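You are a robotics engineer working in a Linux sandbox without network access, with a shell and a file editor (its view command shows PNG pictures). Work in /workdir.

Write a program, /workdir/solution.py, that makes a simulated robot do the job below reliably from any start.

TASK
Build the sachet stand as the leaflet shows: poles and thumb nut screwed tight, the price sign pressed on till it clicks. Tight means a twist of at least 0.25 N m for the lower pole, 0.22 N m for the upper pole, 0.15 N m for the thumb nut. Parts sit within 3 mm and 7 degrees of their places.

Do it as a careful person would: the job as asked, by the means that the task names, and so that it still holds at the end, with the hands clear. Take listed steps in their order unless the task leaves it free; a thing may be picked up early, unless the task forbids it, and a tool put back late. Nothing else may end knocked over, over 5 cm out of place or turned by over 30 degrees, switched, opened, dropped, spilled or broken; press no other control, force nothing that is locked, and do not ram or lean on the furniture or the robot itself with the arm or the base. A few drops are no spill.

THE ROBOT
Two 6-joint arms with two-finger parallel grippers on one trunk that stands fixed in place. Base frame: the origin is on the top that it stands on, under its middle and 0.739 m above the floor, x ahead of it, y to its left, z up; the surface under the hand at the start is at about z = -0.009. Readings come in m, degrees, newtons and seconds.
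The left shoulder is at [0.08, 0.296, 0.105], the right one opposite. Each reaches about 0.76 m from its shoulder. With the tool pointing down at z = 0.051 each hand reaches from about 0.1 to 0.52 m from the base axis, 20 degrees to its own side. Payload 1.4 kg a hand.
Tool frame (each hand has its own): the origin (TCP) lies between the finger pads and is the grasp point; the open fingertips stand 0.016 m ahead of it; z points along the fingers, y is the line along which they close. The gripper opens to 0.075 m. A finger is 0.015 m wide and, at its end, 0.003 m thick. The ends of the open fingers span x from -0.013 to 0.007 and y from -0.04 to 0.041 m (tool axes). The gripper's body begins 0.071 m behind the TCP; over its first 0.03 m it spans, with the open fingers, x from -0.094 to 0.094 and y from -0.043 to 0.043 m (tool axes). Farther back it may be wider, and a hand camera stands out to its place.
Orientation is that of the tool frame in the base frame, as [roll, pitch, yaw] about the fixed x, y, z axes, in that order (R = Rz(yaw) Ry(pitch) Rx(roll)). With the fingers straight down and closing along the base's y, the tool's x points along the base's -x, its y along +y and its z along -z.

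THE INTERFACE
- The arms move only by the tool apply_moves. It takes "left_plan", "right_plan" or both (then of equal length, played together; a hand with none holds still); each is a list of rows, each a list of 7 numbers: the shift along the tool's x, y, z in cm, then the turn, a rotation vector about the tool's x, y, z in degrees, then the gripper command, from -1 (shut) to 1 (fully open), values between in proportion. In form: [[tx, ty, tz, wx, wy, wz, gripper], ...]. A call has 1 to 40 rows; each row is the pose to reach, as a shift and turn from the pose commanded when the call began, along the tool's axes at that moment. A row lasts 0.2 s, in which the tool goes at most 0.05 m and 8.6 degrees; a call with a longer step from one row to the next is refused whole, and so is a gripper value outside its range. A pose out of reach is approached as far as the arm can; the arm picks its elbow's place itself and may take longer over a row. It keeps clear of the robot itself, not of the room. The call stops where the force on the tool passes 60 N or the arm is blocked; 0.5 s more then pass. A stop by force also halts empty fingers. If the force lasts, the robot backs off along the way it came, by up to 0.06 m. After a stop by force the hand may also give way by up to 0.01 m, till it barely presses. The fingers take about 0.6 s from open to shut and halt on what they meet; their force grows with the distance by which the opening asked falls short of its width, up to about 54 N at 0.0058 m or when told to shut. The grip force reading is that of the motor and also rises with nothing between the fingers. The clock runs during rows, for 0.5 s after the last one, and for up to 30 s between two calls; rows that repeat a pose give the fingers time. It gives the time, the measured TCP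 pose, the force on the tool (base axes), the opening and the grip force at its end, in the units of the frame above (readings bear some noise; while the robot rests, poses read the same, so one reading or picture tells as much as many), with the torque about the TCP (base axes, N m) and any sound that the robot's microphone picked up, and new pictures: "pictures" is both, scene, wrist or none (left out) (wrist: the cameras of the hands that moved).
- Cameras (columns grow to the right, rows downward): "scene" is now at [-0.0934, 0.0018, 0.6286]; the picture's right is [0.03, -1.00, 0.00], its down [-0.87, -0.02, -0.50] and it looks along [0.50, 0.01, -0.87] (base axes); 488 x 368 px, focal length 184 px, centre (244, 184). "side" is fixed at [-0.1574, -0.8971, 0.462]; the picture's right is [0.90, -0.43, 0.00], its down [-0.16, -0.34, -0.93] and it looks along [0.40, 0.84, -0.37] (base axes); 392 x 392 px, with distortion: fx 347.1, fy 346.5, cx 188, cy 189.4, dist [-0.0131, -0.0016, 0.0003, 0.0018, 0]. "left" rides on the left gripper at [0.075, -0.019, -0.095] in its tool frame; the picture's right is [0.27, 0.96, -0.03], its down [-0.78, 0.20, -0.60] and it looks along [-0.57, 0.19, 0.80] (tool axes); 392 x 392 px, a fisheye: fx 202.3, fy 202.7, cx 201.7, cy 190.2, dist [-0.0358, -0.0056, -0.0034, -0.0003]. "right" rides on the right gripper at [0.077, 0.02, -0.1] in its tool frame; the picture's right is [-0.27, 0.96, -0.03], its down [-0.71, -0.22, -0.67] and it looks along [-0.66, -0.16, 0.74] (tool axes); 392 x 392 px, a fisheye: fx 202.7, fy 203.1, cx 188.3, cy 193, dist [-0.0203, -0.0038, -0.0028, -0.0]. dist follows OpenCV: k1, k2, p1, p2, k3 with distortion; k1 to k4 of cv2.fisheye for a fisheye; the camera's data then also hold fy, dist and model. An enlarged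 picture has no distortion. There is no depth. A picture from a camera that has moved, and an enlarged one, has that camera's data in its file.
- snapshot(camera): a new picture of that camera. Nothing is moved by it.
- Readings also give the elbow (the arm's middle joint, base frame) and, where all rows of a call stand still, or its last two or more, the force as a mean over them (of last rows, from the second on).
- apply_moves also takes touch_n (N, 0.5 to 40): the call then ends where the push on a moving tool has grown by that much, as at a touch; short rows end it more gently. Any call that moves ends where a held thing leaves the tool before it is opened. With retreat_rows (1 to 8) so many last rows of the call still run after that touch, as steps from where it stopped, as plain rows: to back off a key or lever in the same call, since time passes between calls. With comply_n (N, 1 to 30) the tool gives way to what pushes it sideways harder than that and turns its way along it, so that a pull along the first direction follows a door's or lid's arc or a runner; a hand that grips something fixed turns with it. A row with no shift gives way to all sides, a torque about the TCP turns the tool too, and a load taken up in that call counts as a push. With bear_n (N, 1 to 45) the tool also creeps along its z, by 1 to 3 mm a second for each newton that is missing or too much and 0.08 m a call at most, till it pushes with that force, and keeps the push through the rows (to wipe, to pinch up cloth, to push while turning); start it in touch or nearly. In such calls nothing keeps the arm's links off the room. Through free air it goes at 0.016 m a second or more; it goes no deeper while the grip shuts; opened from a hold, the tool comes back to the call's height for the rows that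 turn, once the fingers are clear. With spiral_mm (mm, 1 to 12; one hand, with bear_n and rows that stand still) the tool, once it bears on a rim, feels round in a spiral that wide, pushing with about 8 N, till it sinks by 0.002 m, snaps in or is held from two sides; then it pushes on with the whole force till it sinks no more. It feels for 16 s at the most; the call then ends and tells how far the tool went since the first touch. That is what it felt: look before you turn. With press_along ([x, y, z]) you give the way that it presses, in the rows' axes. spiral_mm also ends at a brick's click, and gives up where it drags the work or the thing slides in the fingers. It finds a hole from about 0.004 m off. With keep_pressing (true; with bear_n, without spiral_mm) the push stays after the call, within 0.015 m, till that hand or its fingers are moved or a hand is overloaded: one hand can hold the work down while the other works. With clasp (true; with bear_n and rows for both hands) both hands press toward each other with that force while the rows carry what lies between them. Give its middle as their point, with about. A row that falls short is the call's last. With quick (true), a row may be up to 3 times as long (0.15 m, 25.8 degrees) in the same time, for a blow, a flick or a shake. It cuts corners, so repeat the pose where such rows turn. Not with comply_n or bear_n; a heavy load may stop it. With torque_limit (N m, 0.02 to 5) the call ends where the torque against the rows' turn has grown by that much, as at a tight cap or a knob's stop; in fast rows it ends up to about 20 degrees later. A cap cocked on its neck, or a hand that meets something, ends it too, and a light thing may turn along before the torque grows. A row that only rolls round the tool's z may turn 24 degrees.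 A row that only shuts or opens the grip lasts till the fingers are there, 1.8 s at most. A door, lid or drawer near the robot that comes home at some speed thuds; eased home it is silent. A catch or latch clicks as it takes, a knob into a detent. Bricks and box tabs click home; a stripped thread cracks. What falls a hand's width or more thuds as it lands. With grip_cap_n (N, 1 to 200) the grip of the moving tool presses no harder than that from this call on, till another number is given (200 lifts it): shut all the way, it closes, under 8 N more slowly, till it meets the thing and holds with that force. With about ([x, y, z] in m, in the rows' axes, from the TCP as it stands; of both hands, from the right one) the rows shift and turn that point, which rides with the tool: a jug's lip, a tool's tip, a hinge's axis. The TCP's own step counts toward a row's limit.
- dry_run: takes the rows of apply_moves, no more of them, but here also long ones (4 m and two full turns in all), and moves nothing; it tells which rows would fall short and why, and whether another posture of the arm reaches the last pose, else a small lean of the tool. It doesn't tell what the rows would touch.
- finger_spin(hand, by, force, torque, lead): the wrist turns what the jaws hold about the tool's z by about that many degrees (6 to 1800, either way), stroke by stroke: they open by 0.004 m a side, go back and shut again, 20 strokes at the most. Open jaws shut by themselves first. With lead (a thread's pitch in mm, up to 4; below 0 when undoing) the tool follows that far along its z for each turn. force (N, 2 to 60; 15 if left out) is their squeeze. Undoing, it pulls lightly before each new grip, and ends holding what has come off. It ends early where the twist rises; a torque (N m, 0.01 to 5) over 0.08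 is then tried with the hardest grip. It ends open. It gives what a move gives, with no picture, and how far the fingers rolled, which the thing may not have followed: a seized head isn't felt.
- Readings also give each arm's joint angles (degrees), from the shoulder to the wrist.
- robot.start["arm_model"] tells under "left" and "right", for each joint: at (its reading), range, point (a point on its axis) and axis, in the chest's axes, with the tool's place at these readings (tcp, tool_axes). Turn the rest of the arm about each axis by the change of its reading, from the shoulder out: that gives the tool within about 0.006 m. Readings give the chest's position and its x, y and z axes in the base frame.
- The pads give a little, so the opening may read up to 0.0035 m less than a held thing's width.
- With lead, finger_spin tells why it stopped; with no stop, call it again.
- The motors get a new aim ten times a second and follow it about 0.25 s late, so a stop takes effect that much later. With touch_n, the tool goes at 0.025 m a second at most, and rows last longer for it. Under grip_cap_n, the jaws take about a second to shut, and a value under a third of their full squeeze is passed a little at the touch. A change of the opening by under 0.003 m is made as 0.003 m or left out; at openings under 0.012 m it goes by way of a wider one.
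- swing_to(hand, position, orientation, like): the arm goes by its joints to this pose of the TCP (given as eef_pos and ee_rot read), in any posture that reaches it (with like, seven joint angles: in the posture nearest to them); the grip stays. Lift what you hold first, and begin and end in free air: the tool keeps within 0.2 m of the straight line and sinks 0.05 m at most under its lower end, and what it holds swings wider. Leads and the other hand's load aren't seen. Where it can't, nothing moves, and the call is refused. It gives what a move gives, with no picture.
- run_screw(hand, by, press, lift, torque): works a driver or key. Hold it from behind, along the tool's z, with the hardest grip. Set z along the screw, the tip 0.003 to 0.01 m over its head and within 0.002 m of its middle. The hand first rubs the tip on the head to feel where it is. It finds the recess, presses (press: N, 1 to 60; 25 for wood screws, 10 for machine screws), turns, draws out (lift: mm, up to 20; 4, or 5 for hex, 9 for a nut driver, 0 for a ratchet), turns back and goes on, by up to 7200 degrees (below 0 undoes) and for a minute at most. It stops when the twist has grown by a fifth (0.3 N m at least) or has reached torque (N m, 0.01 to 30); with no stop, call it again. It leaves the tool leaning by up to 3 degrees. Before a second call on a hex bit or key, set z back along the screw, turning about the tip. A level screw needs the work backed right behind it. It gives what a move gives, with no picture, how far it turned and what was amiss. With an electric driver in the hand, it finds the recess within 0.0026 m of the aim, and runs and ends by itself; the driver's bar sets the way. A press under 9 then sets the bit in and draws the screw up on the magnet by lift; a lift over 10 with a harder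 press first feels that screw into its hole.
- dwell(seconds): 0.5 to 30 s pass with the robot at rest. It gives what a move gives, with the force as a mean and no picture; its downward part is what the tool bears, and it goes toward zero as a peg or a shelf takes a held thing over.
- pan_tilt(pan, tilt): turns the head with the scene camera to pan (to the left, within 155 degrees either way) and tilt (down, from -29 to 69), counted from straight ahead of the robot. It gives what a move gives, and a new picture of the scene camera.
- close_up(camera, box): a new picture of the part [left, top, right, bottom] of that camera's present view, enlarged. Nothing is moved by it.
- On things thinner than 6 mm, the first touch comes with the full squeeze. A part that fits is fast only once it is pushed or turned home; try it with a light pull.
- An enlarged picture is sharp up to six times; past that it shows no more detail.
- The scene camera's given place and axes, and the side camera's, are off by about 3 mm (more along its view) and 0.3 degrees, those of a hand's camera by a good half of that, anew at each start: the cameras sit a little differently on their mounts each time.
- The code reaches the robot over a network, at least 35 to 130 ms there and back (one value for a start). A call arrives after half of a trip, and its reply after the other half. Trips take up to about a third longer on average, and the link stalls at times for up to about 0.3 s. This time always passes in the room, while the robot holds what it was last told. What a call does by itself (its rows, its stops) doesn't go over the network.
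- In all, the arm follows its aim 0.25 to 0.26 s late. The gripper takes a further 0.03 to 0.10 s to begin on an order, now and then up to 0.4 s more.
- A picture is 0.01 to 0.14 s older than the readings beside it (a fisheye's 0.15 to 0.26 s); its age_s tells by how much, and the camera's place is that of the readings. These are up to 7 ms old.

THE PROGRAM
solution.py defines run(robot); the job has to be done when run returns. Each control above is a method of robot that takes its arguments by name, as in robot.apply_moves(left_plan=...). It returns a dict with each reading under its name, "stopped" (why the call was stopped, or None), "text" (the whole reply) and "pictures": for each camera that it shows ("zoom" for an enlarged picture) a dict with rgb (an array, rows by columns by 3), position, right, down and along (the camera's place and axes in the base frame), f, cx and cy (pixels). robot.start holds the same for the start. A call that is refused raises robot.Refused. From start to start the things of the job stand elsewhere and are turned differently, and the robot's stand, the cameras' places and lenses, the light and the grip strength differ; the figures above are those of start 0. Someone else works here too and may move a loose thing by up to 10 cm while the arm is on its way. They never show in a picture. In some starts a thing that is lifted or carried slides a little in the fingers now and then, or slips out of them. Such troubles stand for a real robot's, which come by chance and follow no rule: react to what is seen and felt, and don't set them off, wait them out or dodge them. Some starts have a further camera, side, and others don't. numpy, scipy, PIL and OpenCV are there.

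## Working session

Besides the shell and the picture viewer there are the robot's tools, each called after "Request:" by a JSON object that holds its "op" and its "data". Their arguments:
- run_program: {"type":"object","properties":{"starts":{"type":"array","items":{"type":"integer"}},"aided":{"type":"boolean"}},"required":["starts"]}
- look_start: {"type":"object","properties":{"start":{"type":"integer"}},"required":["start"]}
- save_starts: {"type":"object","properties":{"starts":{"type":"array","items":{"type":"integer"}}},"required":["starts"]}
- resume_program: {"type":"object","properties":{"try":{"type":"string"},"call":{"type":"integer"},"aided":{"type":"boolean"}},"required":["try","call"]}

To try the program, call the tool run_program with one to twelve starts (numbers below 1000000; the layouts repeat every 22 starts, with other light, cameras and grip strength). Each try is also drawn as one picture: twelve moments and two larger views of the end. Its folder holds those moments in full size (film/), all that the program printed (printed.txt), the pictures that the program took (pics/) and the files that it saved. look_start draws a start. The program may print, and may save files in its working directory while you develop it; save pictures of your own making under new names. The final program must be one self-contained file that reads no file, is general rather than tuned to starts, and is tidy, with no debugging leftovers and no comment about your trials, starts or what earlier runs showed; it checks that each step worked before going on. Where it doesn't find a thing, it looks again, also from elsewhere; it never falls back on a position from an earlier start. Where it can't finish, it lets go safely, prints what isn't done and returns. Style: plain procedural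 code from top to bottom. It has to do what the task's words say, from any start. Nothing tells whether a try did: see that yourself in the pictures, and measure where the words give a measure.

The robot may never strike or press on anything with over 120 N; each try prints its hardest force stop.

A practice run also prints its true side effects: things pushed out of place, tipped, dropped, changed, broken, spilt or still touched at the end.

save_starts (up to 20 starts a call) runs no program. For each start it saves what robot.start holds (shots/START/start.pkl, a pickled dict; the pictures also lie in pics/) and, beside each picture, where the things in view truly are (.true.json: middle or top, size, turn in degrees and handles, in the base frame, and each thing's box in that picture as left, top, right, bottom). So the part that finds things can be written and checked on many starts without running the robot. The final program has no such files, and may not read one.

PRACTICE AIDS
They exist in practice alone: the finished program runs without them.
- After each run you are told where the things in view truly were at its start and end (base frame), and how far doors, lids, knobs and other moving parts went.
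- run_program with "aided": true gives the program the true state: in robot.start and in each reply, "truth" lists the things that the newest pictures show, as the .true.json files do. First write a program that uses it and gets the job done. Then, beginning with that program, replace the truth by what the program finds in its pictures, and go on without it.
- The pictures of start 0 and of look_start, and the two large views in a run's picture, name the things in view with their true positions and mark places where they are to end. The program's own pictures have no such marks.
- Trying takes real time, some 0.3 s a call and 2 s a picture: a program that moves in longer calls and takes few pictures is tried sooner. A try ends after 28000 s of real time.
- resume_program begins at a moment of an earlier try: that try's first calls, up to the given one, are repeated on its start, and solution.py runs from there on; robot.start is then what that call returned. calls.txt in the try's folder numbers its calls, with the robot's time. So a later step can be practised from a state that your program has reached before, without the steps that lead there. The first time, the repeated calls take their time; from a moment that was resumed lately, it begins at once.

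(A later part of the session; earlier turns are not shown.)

Request:
{"op": "run_program", "data": {"starts": [12,13,14,15,16,17,18,19,20,21]}}

```text
start 12: the program ran to its end; ended at 2183 s after 1207 calls; force stops 0; side effects: none; picture: runs/029_start12/film.png
truly, at the start (base frame, m): stand foot middle [0.206, -0.045, 0.014], turned -162.0 degrees; collar middle [0.396, -0.343, 0.001], turned -142.0 degrees; slotted hub middle [0.154, -0.222, 0.005], turned 143.0 degrees; hook arm middle [0.345, 0.362, 0.007], turned -125.0 degrees; hook arm middle [0.423, -0.07, 0.007], turned 110.0 degrees; hook arm middle [0.34, 0.094, 0.007], turned -86.0 degrees; hook arm middle [0.322, 0.232, 0.007], turned -116.0 degrees; hook arm middle [0.221, 0.196, 0.007], turned 76.0 degrees; hook arm middle [0.278, 0.144, 0.007], turned -48.0 degrees; hub cover middle [0.377, 0.021, -0.002], turned -42.0 degrees; lower pole middle [0.227, -0.279, 0.006], turned 104.0 degrees; upper pole middle [0.272, -0.187, 0.055], turned -86.0 degrees; thumb nut middle [0.431, -0.283, 0.0], turned 78.0 degrees; price sign middle [0.464, 0.184, 0.01], turned 87.0 degrees; rosette middle [0.33, -0.366, 0.003], turned -43.0 degrees; plug-in bulb middle [0.277, -0.351, 0.004], turned -76.0 degrees
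truly, at the end (base frame, m): stand foot middle [0.205, -0.049, 0.014], turned -167.0 degrees; collar middle [0.205, -0.049, 0.018], turned -102.0 degrees; slotted hub middle [0.205, -0.049, 0.175], turned -100.0 degrees; hook arm middle [0.252, -0.032, 0.18], turned 20.0 degrees; hook arm middle [0.243, -0.081, 0.18], turned -40.0 degrees; hook arm middle [0.213, 0.0, 0.18], turned 80.0 degrees; hook arm middle [0.167, -0.017, 0.18], turned 140.0 degrees; hook arm middle [0.196, -0.098, 0.18], turned -100.0 degrees; hook arm middle [0.158, -0.066, 0.18], turned -160.0 degrees; hub cover middle [0.205, -0.049, 0.189], turned -78.0 degrees; lower pole middle [0.205, -0.049, 0.065], turned 152.0 degrees; upper pole middle [0.205, -0.049, 0.155], turned 137.0 degrees; thumb nut middle [0.205, -0.049, 0.2], turned 86.0 degrees; price sign middle [0.205, -0.049, 0.222], turned 16.0 degrees; plug-in bulb middle [0.277, -0.351, 0.004], turned -76.0 degrees; plug-in bulb middle [0.232, -0.354, 0.004], turned -100.0 degrees
s lower pole 105 1; s lower pole 140 1; s lower pole 182 1; x lower pole 213; s lower pole 213 1; s lower pole 244 1; The sachet stand is built.
calls 1207 real s 2809

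start 13: the program ran to its end; ended at 2157 s after 1112 calls; force stops 0; side effects: none; picture: runs/029_start13/film.png
truly, at the start (base frame, m): stand foot middle [0.331, 0.016, 0.012], turned -103.0 degrees; collar middle [0.229, 0.26, -0.002], turned 0.0 degrees; slotted hub middle [0.211, 0.022, 0.002], turned -179.0 degrees; hook arm middle [0.435, 0.089, 0.004], turned -106.0 degrees; hook arm middle [0.346, 0.172, 0.004], turned -38.0 degrees; hook arm middle [0.196, -0.089, 0.004], turned 161.0 degrees; hook arm middle [0.353, 0.322, 0.004], turned 0.0 degrees; hook arm middle [0.373, 0.414, 0.004], turned 22.0 degrees; hook arm middle [0.426, 0.182, 0.004], turned 14.0 degrees; hub cover middle [0.367, -0.23, -0.005], turned -3.0 degrees; lower pole middle [0.276, -0.22, 0.004], turned -99.0 degrees; upper pole middle [0.343, -0.113, 0.054], turned -84.0 degrees; thumb nut middle [0.083, -0.102, -0.003], turned 150.0 degrees; price sign middle [0.111, 0.073, 0.008], turned 60.0 degrees; rosette middle [0.316, -0.353, 0.0], turned -44.0 degrees; rosette middle [0.438, -0.403, 0.0], turned -62.0 degrees
truly, at the end (base frame, m): stand foot middle [0.332, 0.017, 0.012], turned -112.0 degrees; collar middle [0.331, 0.017, 0.016], turned -117.0 degrees; slotted hub middle [0.332, 0.017, 0.181], turned 151.0 degrees; hook arm middle [0.377, 0.044, 0.187], turned 31.0 degrees; hook arm middle [0.287, -0.01, 0.187], turned -149.0 degrees; hook arm middle [0.378, -0.008, 0.187], turned -29.0 degrees; hook arm middle [0.286, 0.043, 0.187], turned 151.0 degrees; hook arm middle [0.331, 0.07, 0.187], turned 91.0 degrees; hook arm middle [0.333, -0.035, 0.187], turned -89.0 degrees; hub cover middle [0.332, 0.017, 0.197], turned -49.0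 degrees; lower pole middle [0.332, 0.017, 0.065], turned -86.0 degrees; upper pole middle [0.332, 0.017, 0.16], turned 47.0 degrees; thumb nut middle [0.332, 0.017, 0.207], turned -4.0 degrees; price sign middle [0.332, 0.017, 0.23], turned 139.0 degrees; plug-in bulb middle [0.253, -0.36, 0.001], turned -83.0 degrees; rosette middle [0.316, -0.353, 0.0], turned -44.0 degrees
The sachet stand is built.
calls 1112 real s 3057

start 14: the program ran to its end; ended at 1997 s after 1130 calls; force stops 0; side effects: none; picture: runs/029_start14/film.png
truly, at the start (base frame, m): stand foot middle [0.349, 0.039, 0.016], turned -72.0 degrees; collar middle [0.218, -0.136, 0.001], turned 100.0 degrees; slotted hub middle [0.382, -0.2, 0.005], turned -5.0 degrees; hook arm middle [0.293, 0.195, 0.008], turned -119.0 degrees; hook arm middle [0.411, -0.091, 0.008], turned 62.0 degrees; hook arm middle [0.375, 0.408, 0.008], turned -139.0 degrees; hook arm middle [0.414, 0.26, 0.008], turned -13.0 degrees; hook arm middle [0.278, -0.185, 0.008], turned 174.0 degrees; hook arm middle [0.135, 0.225, 0.008], turned -113.0 degrees; hub cover middle [0.307, -0.109, -0.002], turned -52.0 degrees; lower pole middle [0.272, 0.389, 0.007], turned 46.0 degrees; upper pole middle [0.479, -0.113, 0.062], turned -86.0 degrees; thumb nut middle [0.168, 0.015, 0.0], turned -178.0 degrees; price sign middle [0.299, 0.277, 0.011], turned -92.0 degrees; rosette middle [0.387, -0.363, 0.002], turned -53.0 degrees; rosette middle [0.464, -0.362, 0.002], turned -76.0 degrees
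truly, at the end (base frame, m): stand foot middle [0.342, 0.042, 0.016], turned -89.0 degrees; collar middle [0.343, 0.043, 0.02], turned 108.0 degrees; slotted hub middle [0.343, 0.042, 0.199], turned -76.0 degrees; hook arm middle [0.397, 0.026, 0.205], turned -16.0 degrees; hook arm middle [0.356, -0.013, 0.205], turned -76.0 degrees; hook arm middle [0.288, 0.058, 0.205], turned 164.0 degrees; hook arm middle [0.329, 0.097, 0.205], turned 104.0 degrees; hook arm middle [0.302, 0.003, 0.205], turned -136.0 degrees; hook arm middle [0.384, 0.081, 0.205], turned 44.0 degrees; hub cover middle [0.342, 0.042, 0.215], turned -59.0 degrees; lower pole middle [0.342, 0.042, 0.073], turned 123.0 degrees; upper pole middle [0.342, 0.042, 0.176], turned -75.0 degrees; thumb nut middle [0.342, 0.042, 0.227], turned -94.0 degrees; price sign middle [0.342, 0.042, 0.252], turned -93.0 degrees; plug-in bulb middle [0.293, -0.328, 0.002], turned -88.0 degrees; plug-in bulb middle [0.25, -0.396, 0.002], turned -101.0 degrees
s hook 460 1; s hook 487 1; x cover 913; s cover 914 1; The sachet stand is built.
calls 1130 real s 2723

start 15: the program ran to its end; ended at 2319 s after 1209 calls; force stops 0; side effects: none; picture: runs/029_start15/film.png
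truly, at the start (base frame, m): stand foot middle [0.368, 0.06, 0.013], turned 90.0 degrees; collar middle [0.449, 0.222, -0.002], turned 154.0 degrees; slotted hub middle [0.337, 0.452, 0.003], turned -76.0 degrees; hook arm middle [0.459, 0.382, 0.005], turned 25.0 degrees; hook arm middle [0.074, 0.105, 0.005], turned -11.0 degrees; hook arm middle [0.483, 0.312, 0.005], turned 172.0 degrees; hook arm middle [0.177, 0.045, 0.005], turned -158.0 degrees; hook arm middle [0.381, 0.271, 0.005], turned 5.0 degrees; hook arm middle [0.293, 0.377, 0.005], turned -48.0 degrees; hub cover middle [0.472, -0.204, -0.005], turned -10.0 degrees; lower pole middle [0.476, 0.097, 0.004], turned 121.0 degrees; upper pole middle [0.364, -0.094, 0.057], turned -101.0 degrees; thumb nut middle [0.275, -0.044, -0.003], turned -56.0 degrees; price sign middle [0.108, -0.032, 0.008], turned 165.0 degrees; rosette middle [0.336, -0.254, 0.0], turned -139.0 degrees; rosette middle [0.334, -0.352, 0.0], turned -132.0 degrees
truly, at the end (base frame, m): stand foot middle [0.368, 0.061, 0.013], turned 83.0 degrees; collar middle [0.368, 0.061, 0.017], turned 108.0 degrees; slotted hub middle [0.368, 0.061, 0.191], turned 161.0 degrees; hook arm middle [0.326, 0.025, 0.197], turned -139.0 degrees; hook arm middle [0.42, 0.043, 0.197], turned -19.0 degrees; hook arm middle [0.357, 0.115, 0.197], turned 101.0 degrees; hook arm middle [0.409, 0.098, 0.197], turned 41.0 degrees; hook arm middle [0.316, 0.079, 0.197], turned 161.0 degrees; hook arm middle [0.378, 0.007, 0.197], turned -79.0 degrees; hub cover middle [0.367, 0.061, 0.207], turned 26.0 degrees; lower pole middle [0.368, 0.061, 0.068], turned -145.0 degrees; upper pole middle [0.368, 0.061, 0.168], turned 93.0 degrees; thumb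 nut middle [0.368, 0.061, 0.218], turned -9.0 degrees; price sign middle [0.368, 0.061, 0.242], turned -70.0 degrees; plug-in bulb middle [0.236, -0.369, 0.001], turned -80.0 degrees; rosette middle [0.334, -0.352, 0.0], turned -132.0 degrees
x 4 754; s hook 755 1; x cover 973; s cover 978 1; The sachet stand is built.
calls 1209 real s 3127

start 16: the program ran to its end; ended at 1533 s after 1184 calls; force stops 0; side effects: none; picture: runs/029_start16/film.png
truly, at the start (base frame, m): stand foot middle [0.399, 0.289, 0.021], turned -167.0 degrees; collar middle [0.269, -0.061, 0.006], turned 72.0 degrees; slotted hub middle [0.366, 0.026, 0.01], turned -92.0 degrees; hook arm middle [0.24, 0.198, 0.013], turned 80.0 degrees; hook arm middle [0.454, 0.615, 0.013], turned 90.0 degrees; hook arm middle [0.329, 0.463, 0.013], turned -89.0 degrees; hook arm middle [0.258, 0.435, 0.013], turned -176.0 degrees; hook arm middle [0.059, 0.547, 0.013], turned 26.0 degrees; hook arm middle [0.097, 0.16, 0.013], turned -107.0 degrees; hub cover middle [0.185, 0.097, 0.003], turned 3.0 degrees; lower pole middle [0.51, 0.525, 0.012], turned -172.0 degrees; upper pole middle [0.365, 0.11, 0.064], turned -107.0 degrees; thumb nut middle [0.309, 0.605, 0.005], turned 5.0 degrees; price sign middle [0.228, 0.308, 0.016], turned -133.0 degrees; rosette middle [0.472, -0.325, 0.007], turned -132.0 degrees; rosette middle [0.37, -0.2, 0.007], turned -97.0 degrees
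truly, at the end (base frame, m): stand foot middle [0.399, 0.289, 0.021], turned -167.0 degrees; collar middle [0.398, 0.289, 0.025], turned -160.0 degrees; slotted hub middle [0.366, 0.026, 0.01], turned -92.0 degrees; hook arm middle [0.24, 0.198, 0.013], turned 80.0 degrees; hook arm middle [0.454, 0.615, 0.013], turned 90.0 degrees; hook arm middle [0.329, 0.463, 0.013], turned -89.0 degrees; hook arm middle [0.258, 0.435, 0.013], turned -176.0 degrees; hook arm middle [0.059, 0.547, 0.013], turned 26.0 degrees; hook arm middle [0.097, 0.16, 0.013], turned -107.0 degrees; hub cover middle [0.185, 0.097, 0.003], turned 3.0 degrees; lower pole middle [0.51, 0.525, 0.012], turned -172.0 degrees; upper pole middle [0.365, 0.11, 0.064], turned -107.0 degrees; thumb nut middle [0.309, 0.605, 0.005], turned 5.0 degrees; price sign middle [0.228, 0.308, 0.016], turned -133.0 degrees; lantern frame middle [0.328, -0.416, 0.026], turned -81.0 degrees; rosette middle [0.472, -0.325, 0.007], turned -132.0 degrees
s nut 39 1; s hook 70 0; s hook 165 0; s hook 259 0; s hook 353 0; x collar 474; x collar 494; s lower pole 531 1; s lower pole 570 1; x lower pole 720; x lower pole 1015; arch(part) and norm((where(part) - before)[:3, 3]) < 0.01
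                 ~~~~~~^^^^^^
  File "solution.py", line 2258, in search
    assert D.searches < 25
           ^^^^^^^^^^^^^^^
AssertionError

calls 1184 real s 1695

start 17: the program ran to its end; ended at 1910 s after 1073 calls; force stops 0; side effects: none; picture: runs/029_start17/film.png
truly, at the start (base frame, m): stand foot middle [0.385, 0.028, 0.012], turned -60.0 degrees; collar middle [0.374, -0.171, -0.002], turned 120.0 degrees; slotted hub middle [0.277, -0.132, 0.002], turned 3.0 degrees; hook arm middle [0.258, 0.187, 0.004], turned 106.0 degrees; hook arm middle [0.465, 0.221, 0.004], turned 133.0 degrees; hook arm middle [0.215, -0.014, 0.004], turned -145.0 degrees; hook arm middle [0.373, 0.186, 0.004], turned 41.0 degrees; hook arm middle [0.403, 0.441, 0.004], turned 144.0 degrees; hook arm middle [0.221, 0.107, 0.004], turned 17.0 degrees; hub cover middle [0.396, 0.32, -0.005], turned 111.0 degrees; lower pole middle [0.317, 0.275, 0.003], turned 139.0 degrees; upper pole middle [0.382, -0.095, 0.053], turned -116.0 degrees; thumb nut middle [0.126, -0.143, -0.003], turned -54.0 degrees; price sign middle [0.168, 0.304, 0.007], turned -114.0 degrees; rosette middle [0.333, -0.27, -0.001], turned -100.0 degrees; rosette middle [0.462, -0.34, -0.001], turned -46.0 degrees
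truly, at the end (base frame, m): stand foot middle [0.383, 0.029, 0.012], turned -69.0 degrees; collar middle [0.382, 0.029, 0.015], turned 76.0 degrees; slotted hub middle [0.382, 0.028, 0.176], turned -84.0 degrees; hook arm middle [0.342, -0.002, 0.181], turned -144.0 degrees; hook arm middle [0.377, 0.079, 0.181], turned 96.0 degrees; hook arm middle [0.336, 0.048, 0.181], turned 156.0 degrees; hook arm middle [0.423, 0.058, 0.181], turned 36.0 degrees; hook arm middle [0.429, 0.008, 0.181], turned -24.0 degrees; hook arm middle [0.388, -0.023, 0.181], turned -84.0 degrees; hub cover middle [0.382, 0.028, 0.191], turned 67.0 degrees; lower pole middle [0.383, 0.029, 0.063], turned -113.0 degrees; upper pole middle [0.383, 0.029, 0.155], turned -82.0 degrees; thumb nut middle [0.383, 0.029, 0.201], turned -35.0 degrees; price sign middle [0.383, 0.029, 0.224], turned -38.0 degrees; rosette middle [0.303, -0.37, -0.001], turned -112.0 degrees; plug-in bulb middle [0.243, -0.395, 0.0], turned -148.0 degrees
s sign 964 1; s sign 991 1; The sachet stand is built.
calls 1073 real s 2816

start 18: the program ran to its end; ended at 2309 s after 1238 calls; force stops 0; side effects: none; picture: runs/029_start18/film.png
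truly, at the start (base frame, m): stand foot middle [0.375, 0.057, 0.016], turned -8.0 degrees; collar middle [0.207, 0.075, 0.003], turned -175.0 degrees; slotted hub middle [0.244, -0.06, 0.007], turned 102.0 degrees; hook arm middle [0.379, 0.368, 0.009], turned 40.0 degrees; hook arm middle [0.236, 0.154, 0.009], turned 97.0 degrees; hook arm middle [0.318, -0.046, 0.009], turned 104.0 degrees; hook arm middle [0.221, 0.238, 0.009], turned -83.0 degrees; hook arm middle [0.171, 0.369, 0.009], turned 14.0 degrees; hook arm middle [0.359, 0.439, 0.009], turned -132.0 degrees; hub cover middle [0.506, -0.171, 0.0], turned -92.0 degrees; lower pole middle [0.326, 0.253, 0.008], turned -169.0 degrees; upper pole middle [0.372, -0.063, 0.055], turned -105.0 degrees; thumb nut middle [0.474, -0.056, 0.002], turned 9.0 degrees; price sign middle [0.31, 0.352, 0.012], turned 95.0 degrees; plug-in bulb middle [0.356, -0.29, 0.006], turned -39.0 degrees; rosette middle [0.429, -0.247, 0.005], turned -90.0 degrees
truly, at the end (base frame, m): stand foot middle [0.389, 0.088, 0.016], turned -37.0 degrees; collar middle [0.389, 0.088, 0.02], turned 153.0 degrees; slotted hub middle [0.389, 0.088, 0.173], turned -18.0 degrees; hook arm middle [0.379, 0.135, 0.178], turned 102.0 degrees; hook arm middle [0.343, 0.103, 0.178], turned 162.0 degrees; hook arm middle [0.353, 0.055, 0.178], turned -138.0 degrees; hook arm middle [0.399, 0.04, 0.178], turned -78.0 degrees; hook arm middle [0.435, 0.073, 0.178], turned -18.0 degrees; hook arm middle [0.425, 0.12, 0.178], turned 42.0 degrees; hub cover middle [0.389, 0.088, 0.187], turned -77.0 degrees; lower pole middle [0.389, 0.088, 0.065], turned -107.0 degrees; upper pole middle [0.389, 0.088, 0.153], turned -55.0 degrees; thumb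 nut middle [0.389, 0.088, 0.197], turned 19.0 degrees; price sign middle [0.389, 0.088, 0.219], turned 23.0 degrees; plug-in bulb middle [0.264, -0.273, 0.006], turned -61.0 degrees; plug-in bulb middle [0.26, -0.426, 0.006], turned -26.0 degrees
s hook 58 1; The sachet stand is built.
calls 1238 real s 3238

start 19: the program ran to its end; ended at 2281 s after 1401 calls; force stops 0; side effects: none; picture: runs/029_start19/film.png
truly, at the start (base frame, m): stand foot middle [0.36, 0.056, 0.012], turned -115.0 degrees; collar middle [0.087, -0.09, -0.002], turned 2.0 degrees; slotted hub middle [0.136, 0.066, 0.002], turned 100.0 degrees; hook arm middle [0.173, 0.187, 0.004], turned 15.0 degrees; hook arm middle [0.141, 0.341, 0.004], turned -95.0 degrees; hook arm middle [0.384, 0.461, 0.004], turned 111.0 degrees; hook arm middle [0.238, 0.269, 0.004], turned -14.0 degrees; hook arm middle [0.333, -0.197, 0.004], turned 100.0 degrees; hook arm middle [0.49, 0.262, 0.004], turned 92.0 degrees; hub cover middle [0.214, -0.21, -0.005], turned -16.0 degrees; lower pole middle [0.45, 0.297, 0.003], turned 99.0 degrees; upper pole middle [0.396, -0.094, 0.053], turned -63.0 degrees; thumb nut middle [0.447, 0.136, -0.003], turned -111.0 degrees; price sign middle [0.402, 0.288, 0.007], turned 102.0 degrees; rosette middle [0.361, -0.294, -0.001], turned -99.0 degrees; rosette middle [0.423, -0.253, -0.001], turned -91.0 degrees
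truly, at the end (base frame, m): stand foot middle [0.348, 0.058, 0.012], turned -154.0 degrees; collar middle [0.348, 0.059, 0.016], turned 10.0 degrees; slotted hub middle [0.348, 0.058, 0.178], turned 153.0 degrees; hook arm middle [0.391, 0.085, 0.183], turned 33.0 degrees; hook arm middle [0.346, 0.109, 0.183], turned 93.0 degrees; hook arm middle [0.394, 0.034, 0.183], turned -27.0 degrees; hook arm middle [0.35, 0.006, 0.183], turned -87.0 degrees; hook arm middle [0.302, 0.082, 0.183], turned 153.0 degrees; hook arm middle [0.305, 0.03, 0.183], turned -147.0 degrees; hub cover middle [0.348, 0.058, 0.193], turned -3.0 degrees; lower pole middle [0.348, 0.058, 0.064], turned -85.0 degrees; upper pole middle [0.348, 0.058, 0.157], turned 129.0 degrees; thumb nut middle [0.348, 0.058, 0.203], turned -68.0 degrees; price sign middle [0.348, 0.058, 0.226], turned 100.0 degrees; plug-in bulb middle [0.288, -0.341, 0.0], turned -148.0 degrees; plug-in bulb middle [0.24, -0.298, 0.0], turned -78.0 degrees
s hook 57 1; s lower pole 147 1; s lower pole 170 1; s lower pole 183 1; s lower pole 196 1; s lower pole 238 1; s lower pole 332 1; x sign 1312; The sachet stand is built.
calls 1401 real s 2927

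start 20: the program ran to its end; ended at 2837 s after 1463 calls; force stops 0; side effects: none; picture: runs/029_start20/film.png
truly, at the start (base frame, m): stand foot middle [0.338, -0.052, 0.014], turned -104.0 degrees; collar middle [0.167, 0.005, -0.001], turned 117.0 degrees; slotted hub middle [0.197, -0.324, 0.003], turned -156.0 degrees; hook arm middle [0.392, 0.113, 0.006], turned 170.0 degrees; hook arm middle [0.264, 0.245, 0.006], turned -9.0 degrees; hook arm middle [0.379, 0.058, 0.006], turned -177.0 degrees; hook arm middle [0.365, 0.216, 0.006], turned -59.0 degrees; hook arm middle [0.068, 0.161, 0.006], turned 162.0 degrees; hook arm middle [0.165, 0.099, 0.006], turned -19.0 degrees; hub cover middle [0.34, -0.25, -0.004], turned -173.0 degrees; lower pole middle [0.25, -0.194, 0.005], turned -146.0 degrees; upper pole middle [0.355, -0.169, 0.058], turned -112.0 degrees; thumb nut middle [0.09, -0.131, -0.002], turned 80.0 degrees; price sign middle [0.395, 0.351, 0.009], turned -148.0 degrees; rosette middle [0.381, -0.457, 0.001], turned -144.0 degrees; rosette middle [0.292, -0.42, 0.001], turned -146.0 degrees
truly, at the end (base frame, m): stand foot middle [0.337, -0.052, 0.014], turned -110.0 degrees; collar middle [0.338, -0.051, 0.018], turned 87.0 degrees; slotted hub middle [0.337, -0.051, 0.192], turned 126.0 degrees; hook arm middle [0.37, -0.096, 0.198], turned -54.0 degrees; hook arm middle [0.305, -0.007, 0.198], turned 126.0 degrees; hook arm middle [0.359, -0.001, 0.198], turned 66.0 degrees; hook arm middle [0.392, -0.046, 0.198], turned 6.0 degrees; hook arm middle [0.282, -0.057, 0.198], turned -174.0 degrees; hook arm middle [0.315, -0.102, 0.198], turned -114.0 degrees; hub cover middle [0.337, -0.051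, 0.208], turned -142.0 degrees; lower pole middle [0.337, -0.052, 0.069], turned 180.0 degrees; upper pole middle [0.337, -0.052, 0.17], turned 174.0 degrees; thumb nut middle [0.337, -0.052, 0.219], turned -118.0 degrees; price sign middle [0.337, -0.052, 0.244], turned -97.0 degrees; rosette middle [0.292, -0.42, 0.001], turned -146.0 degrees; plug-in bulb middle [0.212, -0.438, 0.001], turned -77.0 degrees
s hook 580 1; s hook 622 1; s hook 704 1; s hook 730 1; x 1 769; s hook 1093 1; s hook 1119 1; s nut 1236 1; The sachet stand is built.
calls 1463 real s 3605

start 21: the program ran to its end; ended at 2006 s after 1143 calls; force stops 0; side effects: none; picture: runs/029_start21/film.png
truly, at the start (base frame, m): stand foot middle [0.354, 0.086, 0.012], turned -80.0 degrees; collar middle [0.189, 0.389, -0.001], turned 95.0 degrees; slotted hub middle [0.139, -0.215, 0.003], turned 14.0 degrees; hook arm middle [0.171, 0.189, 0.005], turned -152.0 degrees; hook arm middle [0.154, 0.293, 0.005], turned -105.0 degrees; hook arm middle [0.294, 0.21, 0.005], turned -62.0 degrees; hook arm middle [0.386, 0.237, 0.005], turned -69.0 degrees; hook arm middle [0.386, 0.353, 0.005], turned -168.0 degrees; hook arm middle [0.344, 0.448, 0.005], turned 177.0 degrees; hub cover middle [0.469, -0.132, -0.004], turned -117.0 degrees; lower pole middle [0.331, 0.299, 0.004], turned 2.0 degrees; upper pole middle [0.377, -0.137, 0.052], turned -45.0 degrees; thumb nut middle [0.226, -0.177, -0.002], turned -111.0 degrees; price sign middle [0.131, 0.044, 0.008], turned 159.0 degrees; plug-in bulb middle [0.379, -0.285, 0.001], turned -90.0 degrees; rosette middle [0.426, -0.309, 0.001], turned -60.0 degrees
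truly, at the end (base frame, m): stand foot middle [0.345, 0.091, 0.012], turned -151.0 degrees; collar middle [0.345, 0.091, 0.016], turned -135.0 degrees; slotted hub middle [0.345, 0.091, 0.172], turned 39.0 degrees; hook arm middle [0.299, 0.109, 0.177], turned 159.0 degrees; hook arm middle [0.338, 0.14, 0.177], turned 99.0 degrees; hook arm middle [0.384, 0.122, 0.177], turned 39.0 degrees; hook arm middle [0.391, 0.073, 0.177], turned -21.0 degrees; hook arm middle [0.307, 0.06, 0.177], turned -141.0 degrees; hook arm middle [0.353, 0.042, 0.177], turned -81.0 degrees; hub cover middle [0.345, 0.09, 0.186], turned -145.0 degrees; lower pole middle [0.345, 0.091, 0.062], turned 130.0 degrees; upper pole middle [0.345, 0.091, 0.151], turned -177.0 degrees; thumb nut middle [0.345, 0.091, 0.196], turned 133.0 degrees; price sign middle [0.345, 0.091, 0.218], turned -122.0 degrees; plug-in bulb middle [0.233, -0.317, 0.001], turned -61.0 degrees; plug-in bulb middle [0.36, -0.37, 0.001], turned -121.0 degrees
s collar 54 1; s lower pole 121 1; x 1 546; s hook 810 1; s hook 837 1; s hook 895 1; The sachet stand is built.
calls 1143 real s 2716
```

View /workdir/runs/029_start16/film.png

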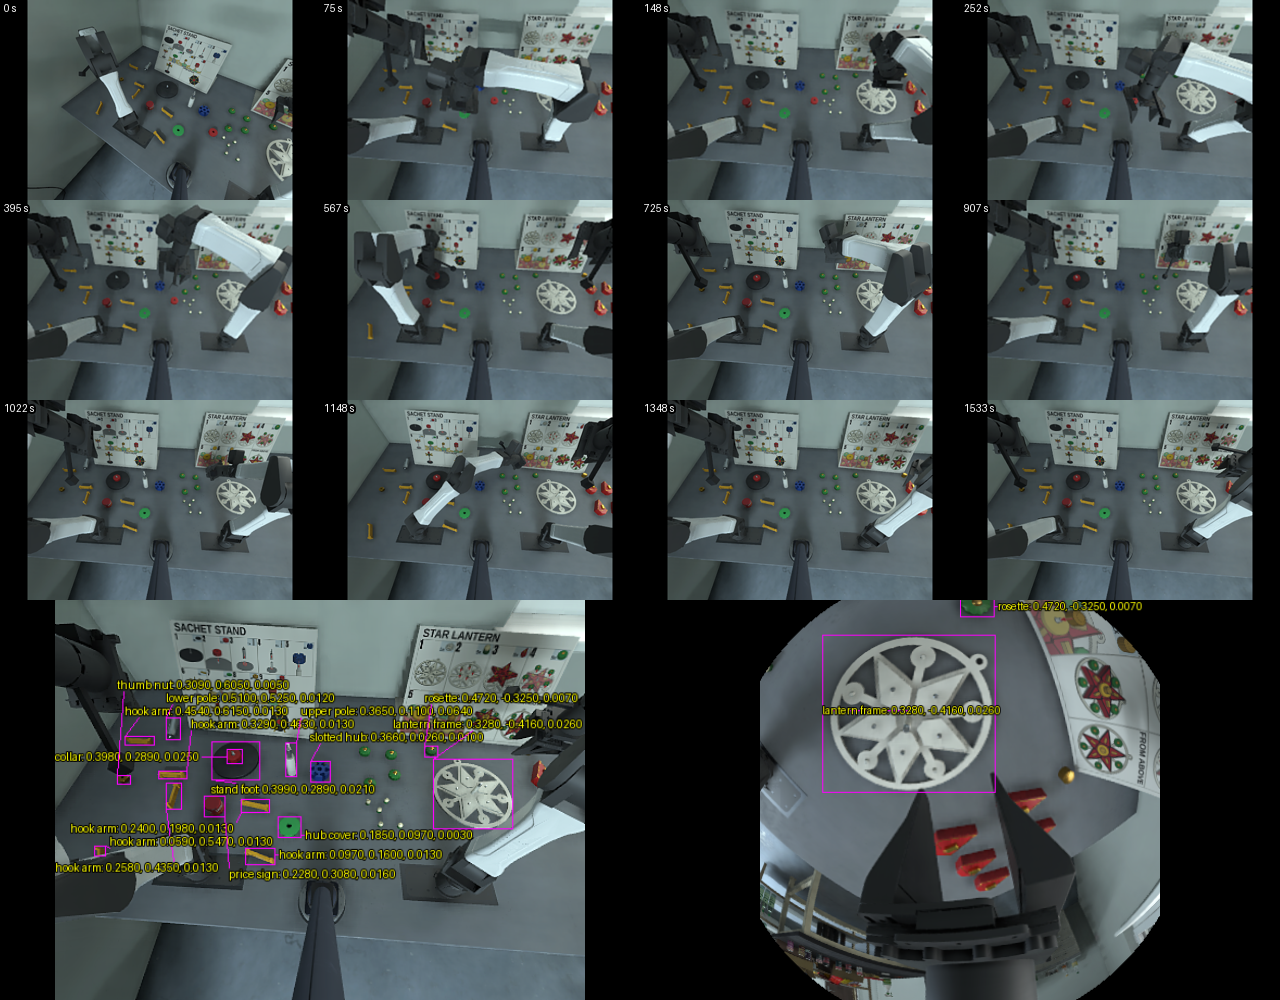

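```bash
cd /workdir; ./dv 029_start16 0 760 'PLAN|SEARCH|STEP|DRY|size|REFUSED|stopped' 170 | head -90
```

```text
[40] SEARCH nut
[71] SEARCH hook
[166] SEARCH hook
[260] SEARCH hook
[354] SEARCH hook
[448] size 1.0272584672037877 table -.001544194838690048
[448] PLAN collar 5.0 left -.98 False
[474] STEP collar False
[474] PLAN collar 5.0 left -.98 False
[494] STEP collar False
[494] PLAN collar 5.0 left -.94 False
[529] STEP collar True
[532] SEARCH lower pole
[564] PLAN lower pole none None 0
[564] PLAN lower pole none None 1
[564] PLAN lower pole none None 2
[564] PLAN drag lower pole 4.851561314567944 left [-.07 0.] [-.18 .8 -.58]
[571] SEARCH lower pole
[594] PLAN lower pole none None 3
[594] PLAN lower pole none None 4
[594] PLAN lower pole none None 5
[594] PLAN drag lower pole 4.89874841552795 left [-.07 0.] [-.21 .81 -.54]
[600] SEARCH lower pole
[624] SEARCH lower pole
[636] PLAN lower pole none None 6
[636] PLAN lower pole none None 7
[636] PLAN lower pole none None 8
[636] PLAN lower pole none None 9
[636] PLAN lower pole none None 10
[636] PLAN lower pole none None 11
[636] PLAN drag lower pole 4.5762506542333465 right [-.03 .06] [-.37 .63 -.68]
[646] SEARCH lower pole
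[679] PLAN lower pole none None 12
[679] PLAN lower pole none None 13
[679] PLAN lower pole none None 14
[679] PLAN drag lower pole 6.31023066128059 right [-.07 0.] [.12 .67 -.73]
[690] SEARCH lower pole
[711] PLAN lower pole 1.0 right -.5 [.21 -.01 -0. 1.]
[719] mv r 30} t 855.4 [-.0549,-.3398,.0725] F [-.2,.2,-.8] M [-.03,.01,.06] w .0437 .0 stops so far: 1 stopped in row 28 (right hand): the arm was blocked (arm near the 
[720] PLAN lower pole none -.1360381868260253 15
[720] PLAN lower pole none -.07015531550443777 16
[720] PLAN lower pole none -.048196971733005634 17
[720] PLAN lower pole none -.046372966379109815 18
[720] PLAN lower pole none -.04665943143276319 19
[720] PLAN lower pole none -.05036967901641265 20
[720] STEP lower pole False
[721] SEARCH lower pole
[755] PLAN lower pole none None 0
[755] PLAN lower pole none None 1
[755] PLAN lower pole none None 2
[755] PLAN drag lower pole 4.021172769336712 right [-.07 0.] [-.75 .1 -.65]
```

```bash
cd /workdir && cat src/g_find.py
```

```text
# ---------------------------------------------------------------- finding

CELL = 0.0025
PLAN = np.stack(np.meshgrid(np.arange(-0.06, 0.72, CELL), np.arange(-0.78, 0.84, CELL), 0, indexing="ij"), -1)[:, :, 0]
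FOOT_PLATE = kind("steel", [disc(69.5, 17.5, 18)])
SIGN_BASE = kind("red", KINDS["sign"].solids, [ring(4, 33)])
SURE = {"steel": 0.5, "white": 0.5, "blue": 0.48}
FRESH, AWRY = spread((3, 3, 0.2), (0.1, 0.1, 8)), spread(4, (10, 10, 8))


def panorama():
    """The head's view of the table, joined from enlarged pictures."""
    height, width = W.scene.lens["rgb"].shape[:2]
    boxes = [np.array([x, y, x + 0.25, y + 0.25]) * [width, height, width, height] for x in (0.02, 0.257, 0.494, 0.73) for y in (0.29, 0.53)]
    tiles = [W.robot.close_up(camera="scene", box=box.astype(int).tolist())["pictures"]["zoom"] for box in boxes]
    whole = dict(tiles[0], rgb=np.zeros((int(1.94 * height), int(3.8 * width), 3), np.uint8))
    for tile in tiles:
        k = whole["f"] / tile["f"]
        fitting = np.array([[k, 0, whole["cx"] - k * tile["cx"]], [0, k, whole["cy"] - k * tile["cy"]]])
        cv2.warpAffine(tile["rgb"], fitting, whole["rgb"].shape[1::-1], whole["rgb"], borderMode=cv2.BORDER_TRANSPARENT)
    return developed(W.scene, whole)


def from_above(view):
    """The picture laid on the table's plan, with x along its rows; NaN where it doesn't reach."""
    pixels = pixels_of(view, carry(relation(W.table, view.camera)[0], PLAN.reshape(-1, 3)))
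    return cv2.remap(cv2.GaussianBlur(view.rgb, (0, 0), 1), pixels.reshape(len(PLAN), -1, 2).astype(np.float32), None,
                     cv2.INTER_LINEAR, borderValue=(np.nan,) * 3)


def straight_edge(plan, facing, length, xs, ys):
    """The pose, within these bounds, of the best edge of this length beyond which it gets brighter, and its score (-1 to 1)."""
    level, best = np.log(plan.mean(2) + 25), []
    inside = (PLAN[..., :2] > [xs[0], ys[0]]).all(2) & (PLAN[..., :2] < [xs[1], ys[1]]).all(2)
    for angle in facing + np.arange(-25, 25.1, 0.7):
        across, along = turn("z", angle)[:2, :2].T
        rise = (across[0] * cv2.Sobel(level, -1, 0, 1, ksize=5) + across[1] * cv2.Sobel(level, -1, 1, 0, ksize=5)) / 128
        line = np.zeros((2 * int(length / CELL / 2) + 1,) * 2, np.float32)
        cv2.line(line, *[tuple(np.round(len(line) // 2 * (1 + way * along[::-1])).astype(int).tolist()) for way in (-1, 1)], 1)
        score = np.where(inside, cv2.filter2D(np.nan_to_num(np.clip(rise / 0.02 - 1, -1, 1)), -1, line / line.sum()), -1)
        best.append((shift(*PLAN.reshape(-1, 3)[score.argmax()]) @ turn("z", angle), score.max()))
    return max(best, key=lambda edge: edge[1])


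def map_room(view):
    """Find the side wall and the leaflets, which lean back from their lower edges."""
    plan = from_above(view)
    wall, score = straight_edge(plan, 90, 0.4, (0.3, 0.5), (0.3, 0.82))
    W.scenery = [(wall, block((8, 60), (-900, 900), (-50, 1200)))] * int(score > -0.3)
    dbg('WALL', score, wall[:2, 3], heading(wall[:, 0]))
    left = 0.45
    for _ in range(2):
        edge, score = straight_edge(plan, 0, 0.4, (0.3, 0.6), (left - 0.65, left))
        dbg('LEAFLET', score, edge[:2, 3], heading(edge[:, 0]))
        W.scenery += [(edge @ turn("y", 35), block((-3, 150), (-212, 212), (0, 320)))] * int(score > 0.2)
        left = edge[1, 3] - 0.45
    W.scenery += [(arm.nominal, block((-38, 38), (-102, 102), (0, 25))) for arm in W.arms]


def hidden(camera, points, pose=None):
    """Whether the robot or a known thing stands between the camera, here or at a pose, and each of these points of the table."""
    eye = inverse(where(camera) if pose is None else pose)
    rays, depth = carry(eye @ where(W.table), points), np.ones(len(points))
    for T, solids, _ in blockers(camera, None) + [(where(W.table) @ T, [body], False) for T, body, *_ in W.scenery + MAST[:1]]:
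        for body in solids:
            depth = np.minimum(depth, entry_depth(body.planes @ inverse(eye @ T), rays))
    return depth < 1


def map_clutter(view):
    """Take whatever else is coloured or brighter than the table for a low obstacle."""
    plan = np.nan_to_num(from_above(view))
    grey = plan.mean(2).clip(0, 255).astype(np.uint8)
    busy = (grey > 1.3 * cv2.medianBlur(grey, 41) + 12) | (np.max([tint(plan, colour) for colour in PAINTS], axis=0) > 0.33)
    covered = hidden(W.scene, PLAN[1::3, 1::3].reshape(-1, 3)).reshape(len(PLAN[1::3]), -1)
    covered = cv2.dilate(cv2.resize(covered.astype(np.uint8), grey.shape[::-1]) | (grey == 0), np.ones((7, 7)))
    outlines = cv2.findContours(cv2.dilate(busy.astype(np.uint8), np.ones((3, 3))), cv2.RETR_EXTERNAL, cv2.CHAIN_APPROX_NONE)[0]
    W.clutter = [(T, body) for T, body in W.clutter if hidden(W.scene, T[None, :3, 3])[0]]
    for line in outlines:
        (column, row), radius = cv2.minEnclosingCircle(line)
        if 2.2 < radius < 55 and cv2.contourArea(line) > 0.8 * radius ** 2 and covered[line[:, 0, 1], line[:, 0, 0]].mean() < 0.5:
            W.clutter.append((shift(*PLAN[round(row), round(column)]), disc(radius * CELL / MM, 0, 20, sides=8)))


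def resting(part, rotation):
    """The pose in which a part, so turned, lies on the plane z = 0 with its middle over the origin."""
    corners = carry(scaled(rotation), np.vstack([body.corners for body in part.kind.bodies]))
    return shift(*-carry(scaled(rotation), part.kind.middle[None])[0, :2], -corners[:, 2].min()) @ rotation


def tipped(part, angle):
    """The rest of a part that has tipped over by this angle."""
    return resting(part, turn("y", abs(angle) / 40) @ turn("x", angle) if part.name == "hook" else turn("y", angle))


def on_plane(view, pixels, height):
    """The points at a height over the table that these pixels show."""
    eye = relation(view.camera, W.table)[0]
    rays = rays_of(view, pixels) @ eye[:3, :3].T
    return eye[:3, 3] + rays * (height - eye[2, 3]) / rays[:, 2:]


def guesses(view, part, spots):
    """Scored poses near the spots where the part's outline lies on edges of the picture, for each way that it can rest."""
    shape, eye = FOOT_PLATE if part.name == "foot" else part.kind, relation(W.table, view.camera)[0]
    slope = slopes(view, shape.colour, 2) @ [1, 1j]
    grain = slope ** 2 / (np.abs(slope) ** 2 + (0.05 if shape.colour in HUES else 0.02) ** 2)
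    long = part.name == "hook" or part.name.endswith("pole")
    rests = [(angle, tipped(part, angle)) for angle in {"foot": [0], "hook": [0, 90, -90]}.get(part.name, [0, 90])]
    for spot, seen in zip(spots, carry(eye, spots + [0, 0, 0.012])):
        pixel, reach = pixels_of(view, seen[None])[0], 0.024 * view.f / seen[2]
        (left, top), (right, bottom) = (np.maximum([pixel - reach, pixel + reach], 0) / 2).astype(int)
        near = grain[top:bottom, left:right]
        if near.size and (np.abs(near).mean() > 0.03 or part.name == "foot"):
            across = np.angle(near.sum()) / 2
            way = heading(np.subtract(*on_plane(view, np.array([pixel, pixel + [-np.sin(across), np.cos(across)]]), 0.012)))
            for angle, rest in rests:
                for yaw in [0] if not angle and part.name != "hook" else [way, way + 180] if long else range(0, 180, 30):
                    pose = shift(*spot) @ turn("z", yaw) @ rest
                    edges = outline(view, shape, eye @ pose, [], 60)
                    if edges.share > 0.5:
                        moved, score = best_shift(view, edges, np.eye(2) * (reach / 3) ** 2)
                        middle = carry(scaled(pose), shape.middle[None])
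                        step = on_plane(view, pixels_of(view, carry(eye, middle)) + moved, middle[0, 2]) - middle
                        yield score, shift(*step[0]) @ pose


def place_of(part, pose):
    return carry(scaled(pose), part.kind.middle[None])[0]


def is_open(view, part, places):
    """Whether the camera sees each of these places in front of the room and apart from the known parts that have this one's colour."""
    taken = [(relation(other, W.table)[0], body, size()) for other in W.parts for body in other.kind.bodies
             if other.found and hue_of(other.kind.colour) == hue_of(part.kind.colour)]
    rays = relation(view.camera, W.table)[0][:3, 3] - places
    points = places + np.arange(-0.02, 0.24, 0.005)[:, None, None] * rays / rays[:, 2:]
    return np.r_[distance_to(taken, points), distance_to([(T, body, 1) for T, body in W.scenery], points[4:]) + 3 * MM].min(0) > 5 * MM


def times_refuted(pose, name):
    """How often a closer look has found no such part in this place."""
    return sum(norm(place_of(part, pose) - place) < 0.025 for part in W.parts if part.name == name for place in part.refuted)


def shows_marks(fit):
    return fit is not None and fit.edges.mark.any() and fit.weight[fit.edges.mark].mean() > 0.25


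def lodged(view, part, pose, overlap=3 * MM):
    """The pose moved along the line of sight till the part rests on the table or on a known part, and its distance from such parts."""
    middle, corners = place_of(part, pose), carry(scaled(pose), part.kind.corners)
    ray = relation(view.camera, W.table)[0][:3, 3] - middle
    steps = (np.arange(20 if part.lost else 1) * 2 * MM - corners[:, 2].min())[:, None] * ray / ray[2]
    others = [(relation(other, W.table)[0], body, size()) for other in W.parts if other.found for body in other.kind.bodies]
    room = distance_to(others, np.r_[corners, (corners + middle) / 2, [middle]] + steps[:, None]).min(1)
    first = np.argmax(room > np.r_[-overlap, np.full(len(room) - 1, -1 * MM)])
    return shift(*steps[first]) @ pose, room[first]


def is_coloured(view, fit):
    inside = ((fit.edges.pixels + fit.edges.pixels.mean(0)) / 2).astype(int)
    return max(np.median(tint(view.rgb[None, inside[:, 1], inside[:, 0]], colour)) for colour in PAINTS) > 0.35


def merit(fit):
    return fit.support * fit.share ** 0.3 if fit and fit.share > 0.45 else 0


def refined(view, part, pose):
    """A guess fitted to the picture. A part that has got lost and now touches another may lean on it."""
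    eye, pose = relation(view.camera, W.table)[0], lodged(view, part, pose)[0]
    reset(part, W.table, pose, FRESH)
    fit = match(view, part, spread((2, 2, 0), (0, 0, 15)), 10) if part.name == "hub" else match(view, part, LYING, 2)
    if not merit(fit) or part.kind.colour not in HUES and is_coloured(view, fit):
        return Record(name=part.name, score=0, pose=pose, awry=False)
    spin = turn("z", heading((eye @ fit.pose @ inverse(pose))[:, 0]))
    pose, room = lodged(view, part, shift(*place_of(part, eye @ fit.pose)) @ spin @ shift(*-place_of(part, pose)) @ pose)
    awry = part.lost and room < 1.5 * MM
    if part.lost and room < 0.012:
        reset(part, W.table, pose, FRESH)
        leaning = match(view, part, 1.5 * AWRY, 40)
        if merit(leaning) > merit(fit) + 0.05:
            tilted, room = lodged(view, part, eye @ leaning.pose, 8 * MM)
            if room < 4 * MM:
                fit, pose, awry = leaning, tilted, True
    score, upright = merit(fit) + 0.03 * pose[2, 2] + 0.05 * (part.name == "upper pole") - 0.05 * awry, pose[2, 2] > 0.7
    dbg('MARK', part.name, round(score, 2), pose[:3, 3], fit.edges.mark.any() and round(fit.weight[fit.edges.mark].mean(), 2), round(fit.weight[~fit.edges.mark].mean(), 2))
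    if upright and part.name == "sign":
        pose = pose @ tipped(part, 180 * shows_marks(match(view, Record(**dict(vars(part), pose=pose, kind=SIGN_BASE)), LYING)))
    elif upright and part.name == "hub" and not shows_marks(fit):
        score, pose = fit.weight[~fit.edges.mark].mean() - 0.25, pose @ tipped(part, 180)
    elif upright and part.name == "collar" and not shows_marks(fit):
        score -= 0.3
    return Record(name=part.name, score=score, pose=pose, awry=awry)


def with_stud(view, foot, score, pose):
    """A guess at the foot's plate, checked against its stud as long as that is bare."""
    pose = pose @ turn("z", heading(foot.pose[:, 0]))
    if len(stand()) == 1:
        reset(foot, W.table, pose, LYING)
        score = (score + merit(match(view, foot, LYING))) / 2
    return Record(name=foot.name, score=score, pose=pose, awry=False)


def sightings(view, part, spots):
    """The best of the guesses that differ from each other, each with its score and its pose on the table."""
    tried, ranked = [], sorted(guesses(view, part, spots), key=lambda guess: -guess[0])
    for score, pose in itertools.compress(ranked, ranked and is_open(view, part, np.array([place_of(part, pose) for _, pose in ranked]))):
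        alike = [other for other in tried if norm(place_of(part, other) - place_of(part, pose)) < 0.02]
        if score > 0.2 and len(alike) < 6 and all(norm(gap(other, pose)[3:]) > 20 * DEG for other in alike):
            tried.append(pose)
            yield with_stud(view, part, score, pose) if part.name == "foot" else refined(view, part, pose)
            if len(tried) == (48 if part.name == "hook" else 12):
                return


def missing():
    return [part for part in W.parts if not part.found and part.parent is W.table]


def adopt(view, part, option):
    """Take a sighting for the part, if the picture bears it out. Only a plain one counts as sure without a closer look."""
    reset(part, W.table, option.pose, AWRY if option.awry else FRESH)
    part.awry, part.play = option.awry, AWRY if option.awry else LYING
    part.found = any(other.parent is part for other in W.parts) or judge(view, part) is not False
    part.sure = option.pose[2, 2] > 0.99 and (part.kind.colour not in HUES or view.camera is W.scene and not part.lost)
    if part.found:
        W.clutter = [(T, body) for T, body in W.clutter if norm((T[:3, 3] - place_of(part, part.pose))[:2]) > body.half[0]]
    return part.found


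def scan(view, spots, lenience=0.0):
    """Look for all missing parts at those of the spots that the picture shows. Returns which it shows, and the doubtful sightings."""
    pixels, doubtful = pixels_of(view, carry(relation(W.table, view.camera)[0], spots)), []
    for colours in HUES, ("white", "steel"), ("steel",):
        shown = ((pixels > 0) & (pixels < view.rgb.shape[1::-1])).all(1) & ~hidden(view.camera, spots + [0, 0, 0.02])
        sought = {part.name: part for part in missing() if part.kind.colour in colours}
        options = [option for part in sought.values() for option in sightings(view, part, spots[shown])]
        for option in options:
            option.score -= 0.08 * times_refuted(option.pose, option.name)
        for option in sorted(options, key=lambda option: -option.score):
            part = next((part for part in missing() if part.name == option.name), None)
            if part and is_open(view, part, place_of(part, option.pose)[None])[0]:
                if option.score < SURE.get(part.kind.colour, 0.6) - lenience or not adopt(view, part, option):
                    doubtful.append((option.score, place_of(part, option.pose)))
                dbg('OPTION', part.name, round(option.score, 2), option.pose[:3, 3], round(heading(option.pose[:, 0])), option.pose[2, :3], option.awry, part.found)
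    return shown, doubtful


def peek(spots, interest, axis=(0, 0, 0)):
    """A picture from a hand, placed so that it shows as many of the interesting spots as can be and looks square across the axis."""
    def worth(good, eyes):
        rays = eyes[..., :3, 3] - interest @ spots / interest.sum()
        return good @ interest / (1 + norm(rays, axis=-1) + (rays @ axis / 0.1) ** 2)

    options = []
    for arm in W.arms:
        for q, good in itertools.islice(zip(*viewpoints(arm, spots, worth, 0.17)), 20):
            eye = link_poses(arm.base.pose, q)[5] @ arm.camera.pose
            options.append((worth(good & ~hidden(arm.camera, spots + [0, 0, 0.01], eye), eye), arm, q, spots[good]))
    for _, arm, q, places in sorted(options, key=lambda option: -option[0]):
        if len(places) and travel(arm, q):
            return close_up(arm.camera, carry(relation(W.table, arm.camera)[0], places), 0.02)
    return None


def stud_length(view, pose):
    """How many mm of something narrow stand out beyond the end of a pole's body that has this pose in the camera's axes."""
    side = np.cross(pose[:3, 2], pose[:3, 3])
    axis = carry(scaled(pose), np.outer(np.arange(74, 92, 0.5), [0, 0, MM]))
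    points = axis[:, None] + np.outer(np.arange(-11, 11.1, 0.5), side / norm(side) * MM)
    pixels = pixels_of(view, points.reshape(-1, 3)).reshape(len(axis), -1, 2).astype(np.float32)
    texture = norm(cv2.remap(slopes(view, "grey", 2), pixels / 2, None, cv2.INTER_LINEAR), axis=2) + 0.002
    return np.log(texture[:, 13:-13].mean(1) / texture[:, np.r_[:9, -9:0]].mean(1) / 1.5).clip(0, 0.5).sum()


def examine(part):
    """Make sure from near by how a part lies: on which of its faces, and a pole which way round. False if it isn't there."""
    before = Record(pose=part.pose, awry=part.awry)
    spot = place_of(part, part.pose) * [1, 1, 0]
    view = peek(spot + ring(part.kind.radius + 0.01, 0.01, 8)[1:], np.ones(8), part.pose[:3, 2] * part.name.endswith("pole"))
    if view and part.name.endswith("pole"):
        fit, flip = match(view, part, 2 * FRESH, 6), up(74 * MM * size()) @ turn("y", 180)
        dbg('STUD', fit and (stud_length(view, fit.pose), stud_length(view, fit.pose @ flip)))
        if fit and part.name == "lower pole" and stud_length(view, fit.pose @ flip) > stud_length(view, fit.pose):
            reset(part, W.table, part.pose @ flip, part.play)
        loosen(part, FRESH)
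        if judge(view, part, draws=6) is False and not times_refuted(part.pose, part.name):
            return refute(part)
    elif view:
        part.found = False
        scan(view, spot[None], 0.1)
        if not part.found:
            reset(part, W.table, before.pose, FRESH)
    part.found = part.sure = True
    return True


def table_spots():
    spots = PLAN[::12, ::12].reshape(-1, 3)
    reach = np.min([norm(spots - arm.nominal[:3, 3], axis=1) for arm in W.arms], axis=0)
    return spots[(reach < 0.64) & (spots[:, 1] > -0.62) & (distance_to([(T, body, 1) for T, body in W.scenery] + MAST, spots + [0, 0, 0.01]) > 0)]


def search(part, rounds=9):
    """Look for a missing part from the head, and then from the hands where it is likely to be or the head can't see."""
    dbg('SEARCH', part.name)
    spots = table_spots()
    prior = 1 + 4 * (norm((spots - where(part)[:3, 3])[:, :2], axis=1) < 0.13)
    interest = prior.astype(float)
    for count in range(rounds):
        for arm in W.arms * (count < 2):
            travel(arm, lookout(arm, count), 1)
        view = panorama()
        shown, doubtful = scan(view, spots, 0.02 * count)
        map_clutter(view)
        if part.found:
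            return True
        interest = np.minimum(interest, np.where(shown, 0.05, 99) * prior)
        if count == 1:
            for score, place in doubtful:
                interest[norm(spots - place, axis=1).argmin()] += 60 * score ** 2
        view = count and peek(spots, interest)
        if view:
            interest[scan(view, spots, 0.02 * count)[0]] *= 0.02
    return part.found


def survey():
    """Raise the arms, find the room and the parts, and learn the arms' errors."""
    for arm in W.arms:
        stops = [arm.q, arm.q - [0, 20, 0, 0, 0, 0], lookout(arm, 0)]
        follow(arm, np.vstack([between(arm, a, b, 0.03, 5) for a, b in zip(stops, stops[1:])]))
    W.head.pose = lens_pose(order("pan_tilt", pan=3, tilt=60)["pictures"]["scene"])
    view = panorama()
    map_room(view)
    scan(view, table_spots())
    map_clutter(view)
    for arm in W.arms:
        relax(arm)
    for arm in W.arms:
        calibrate(arm, 4)
        park(arm)
    map_room(view)
    for part in W.parts:
        if not part.found:
            search(part)
```

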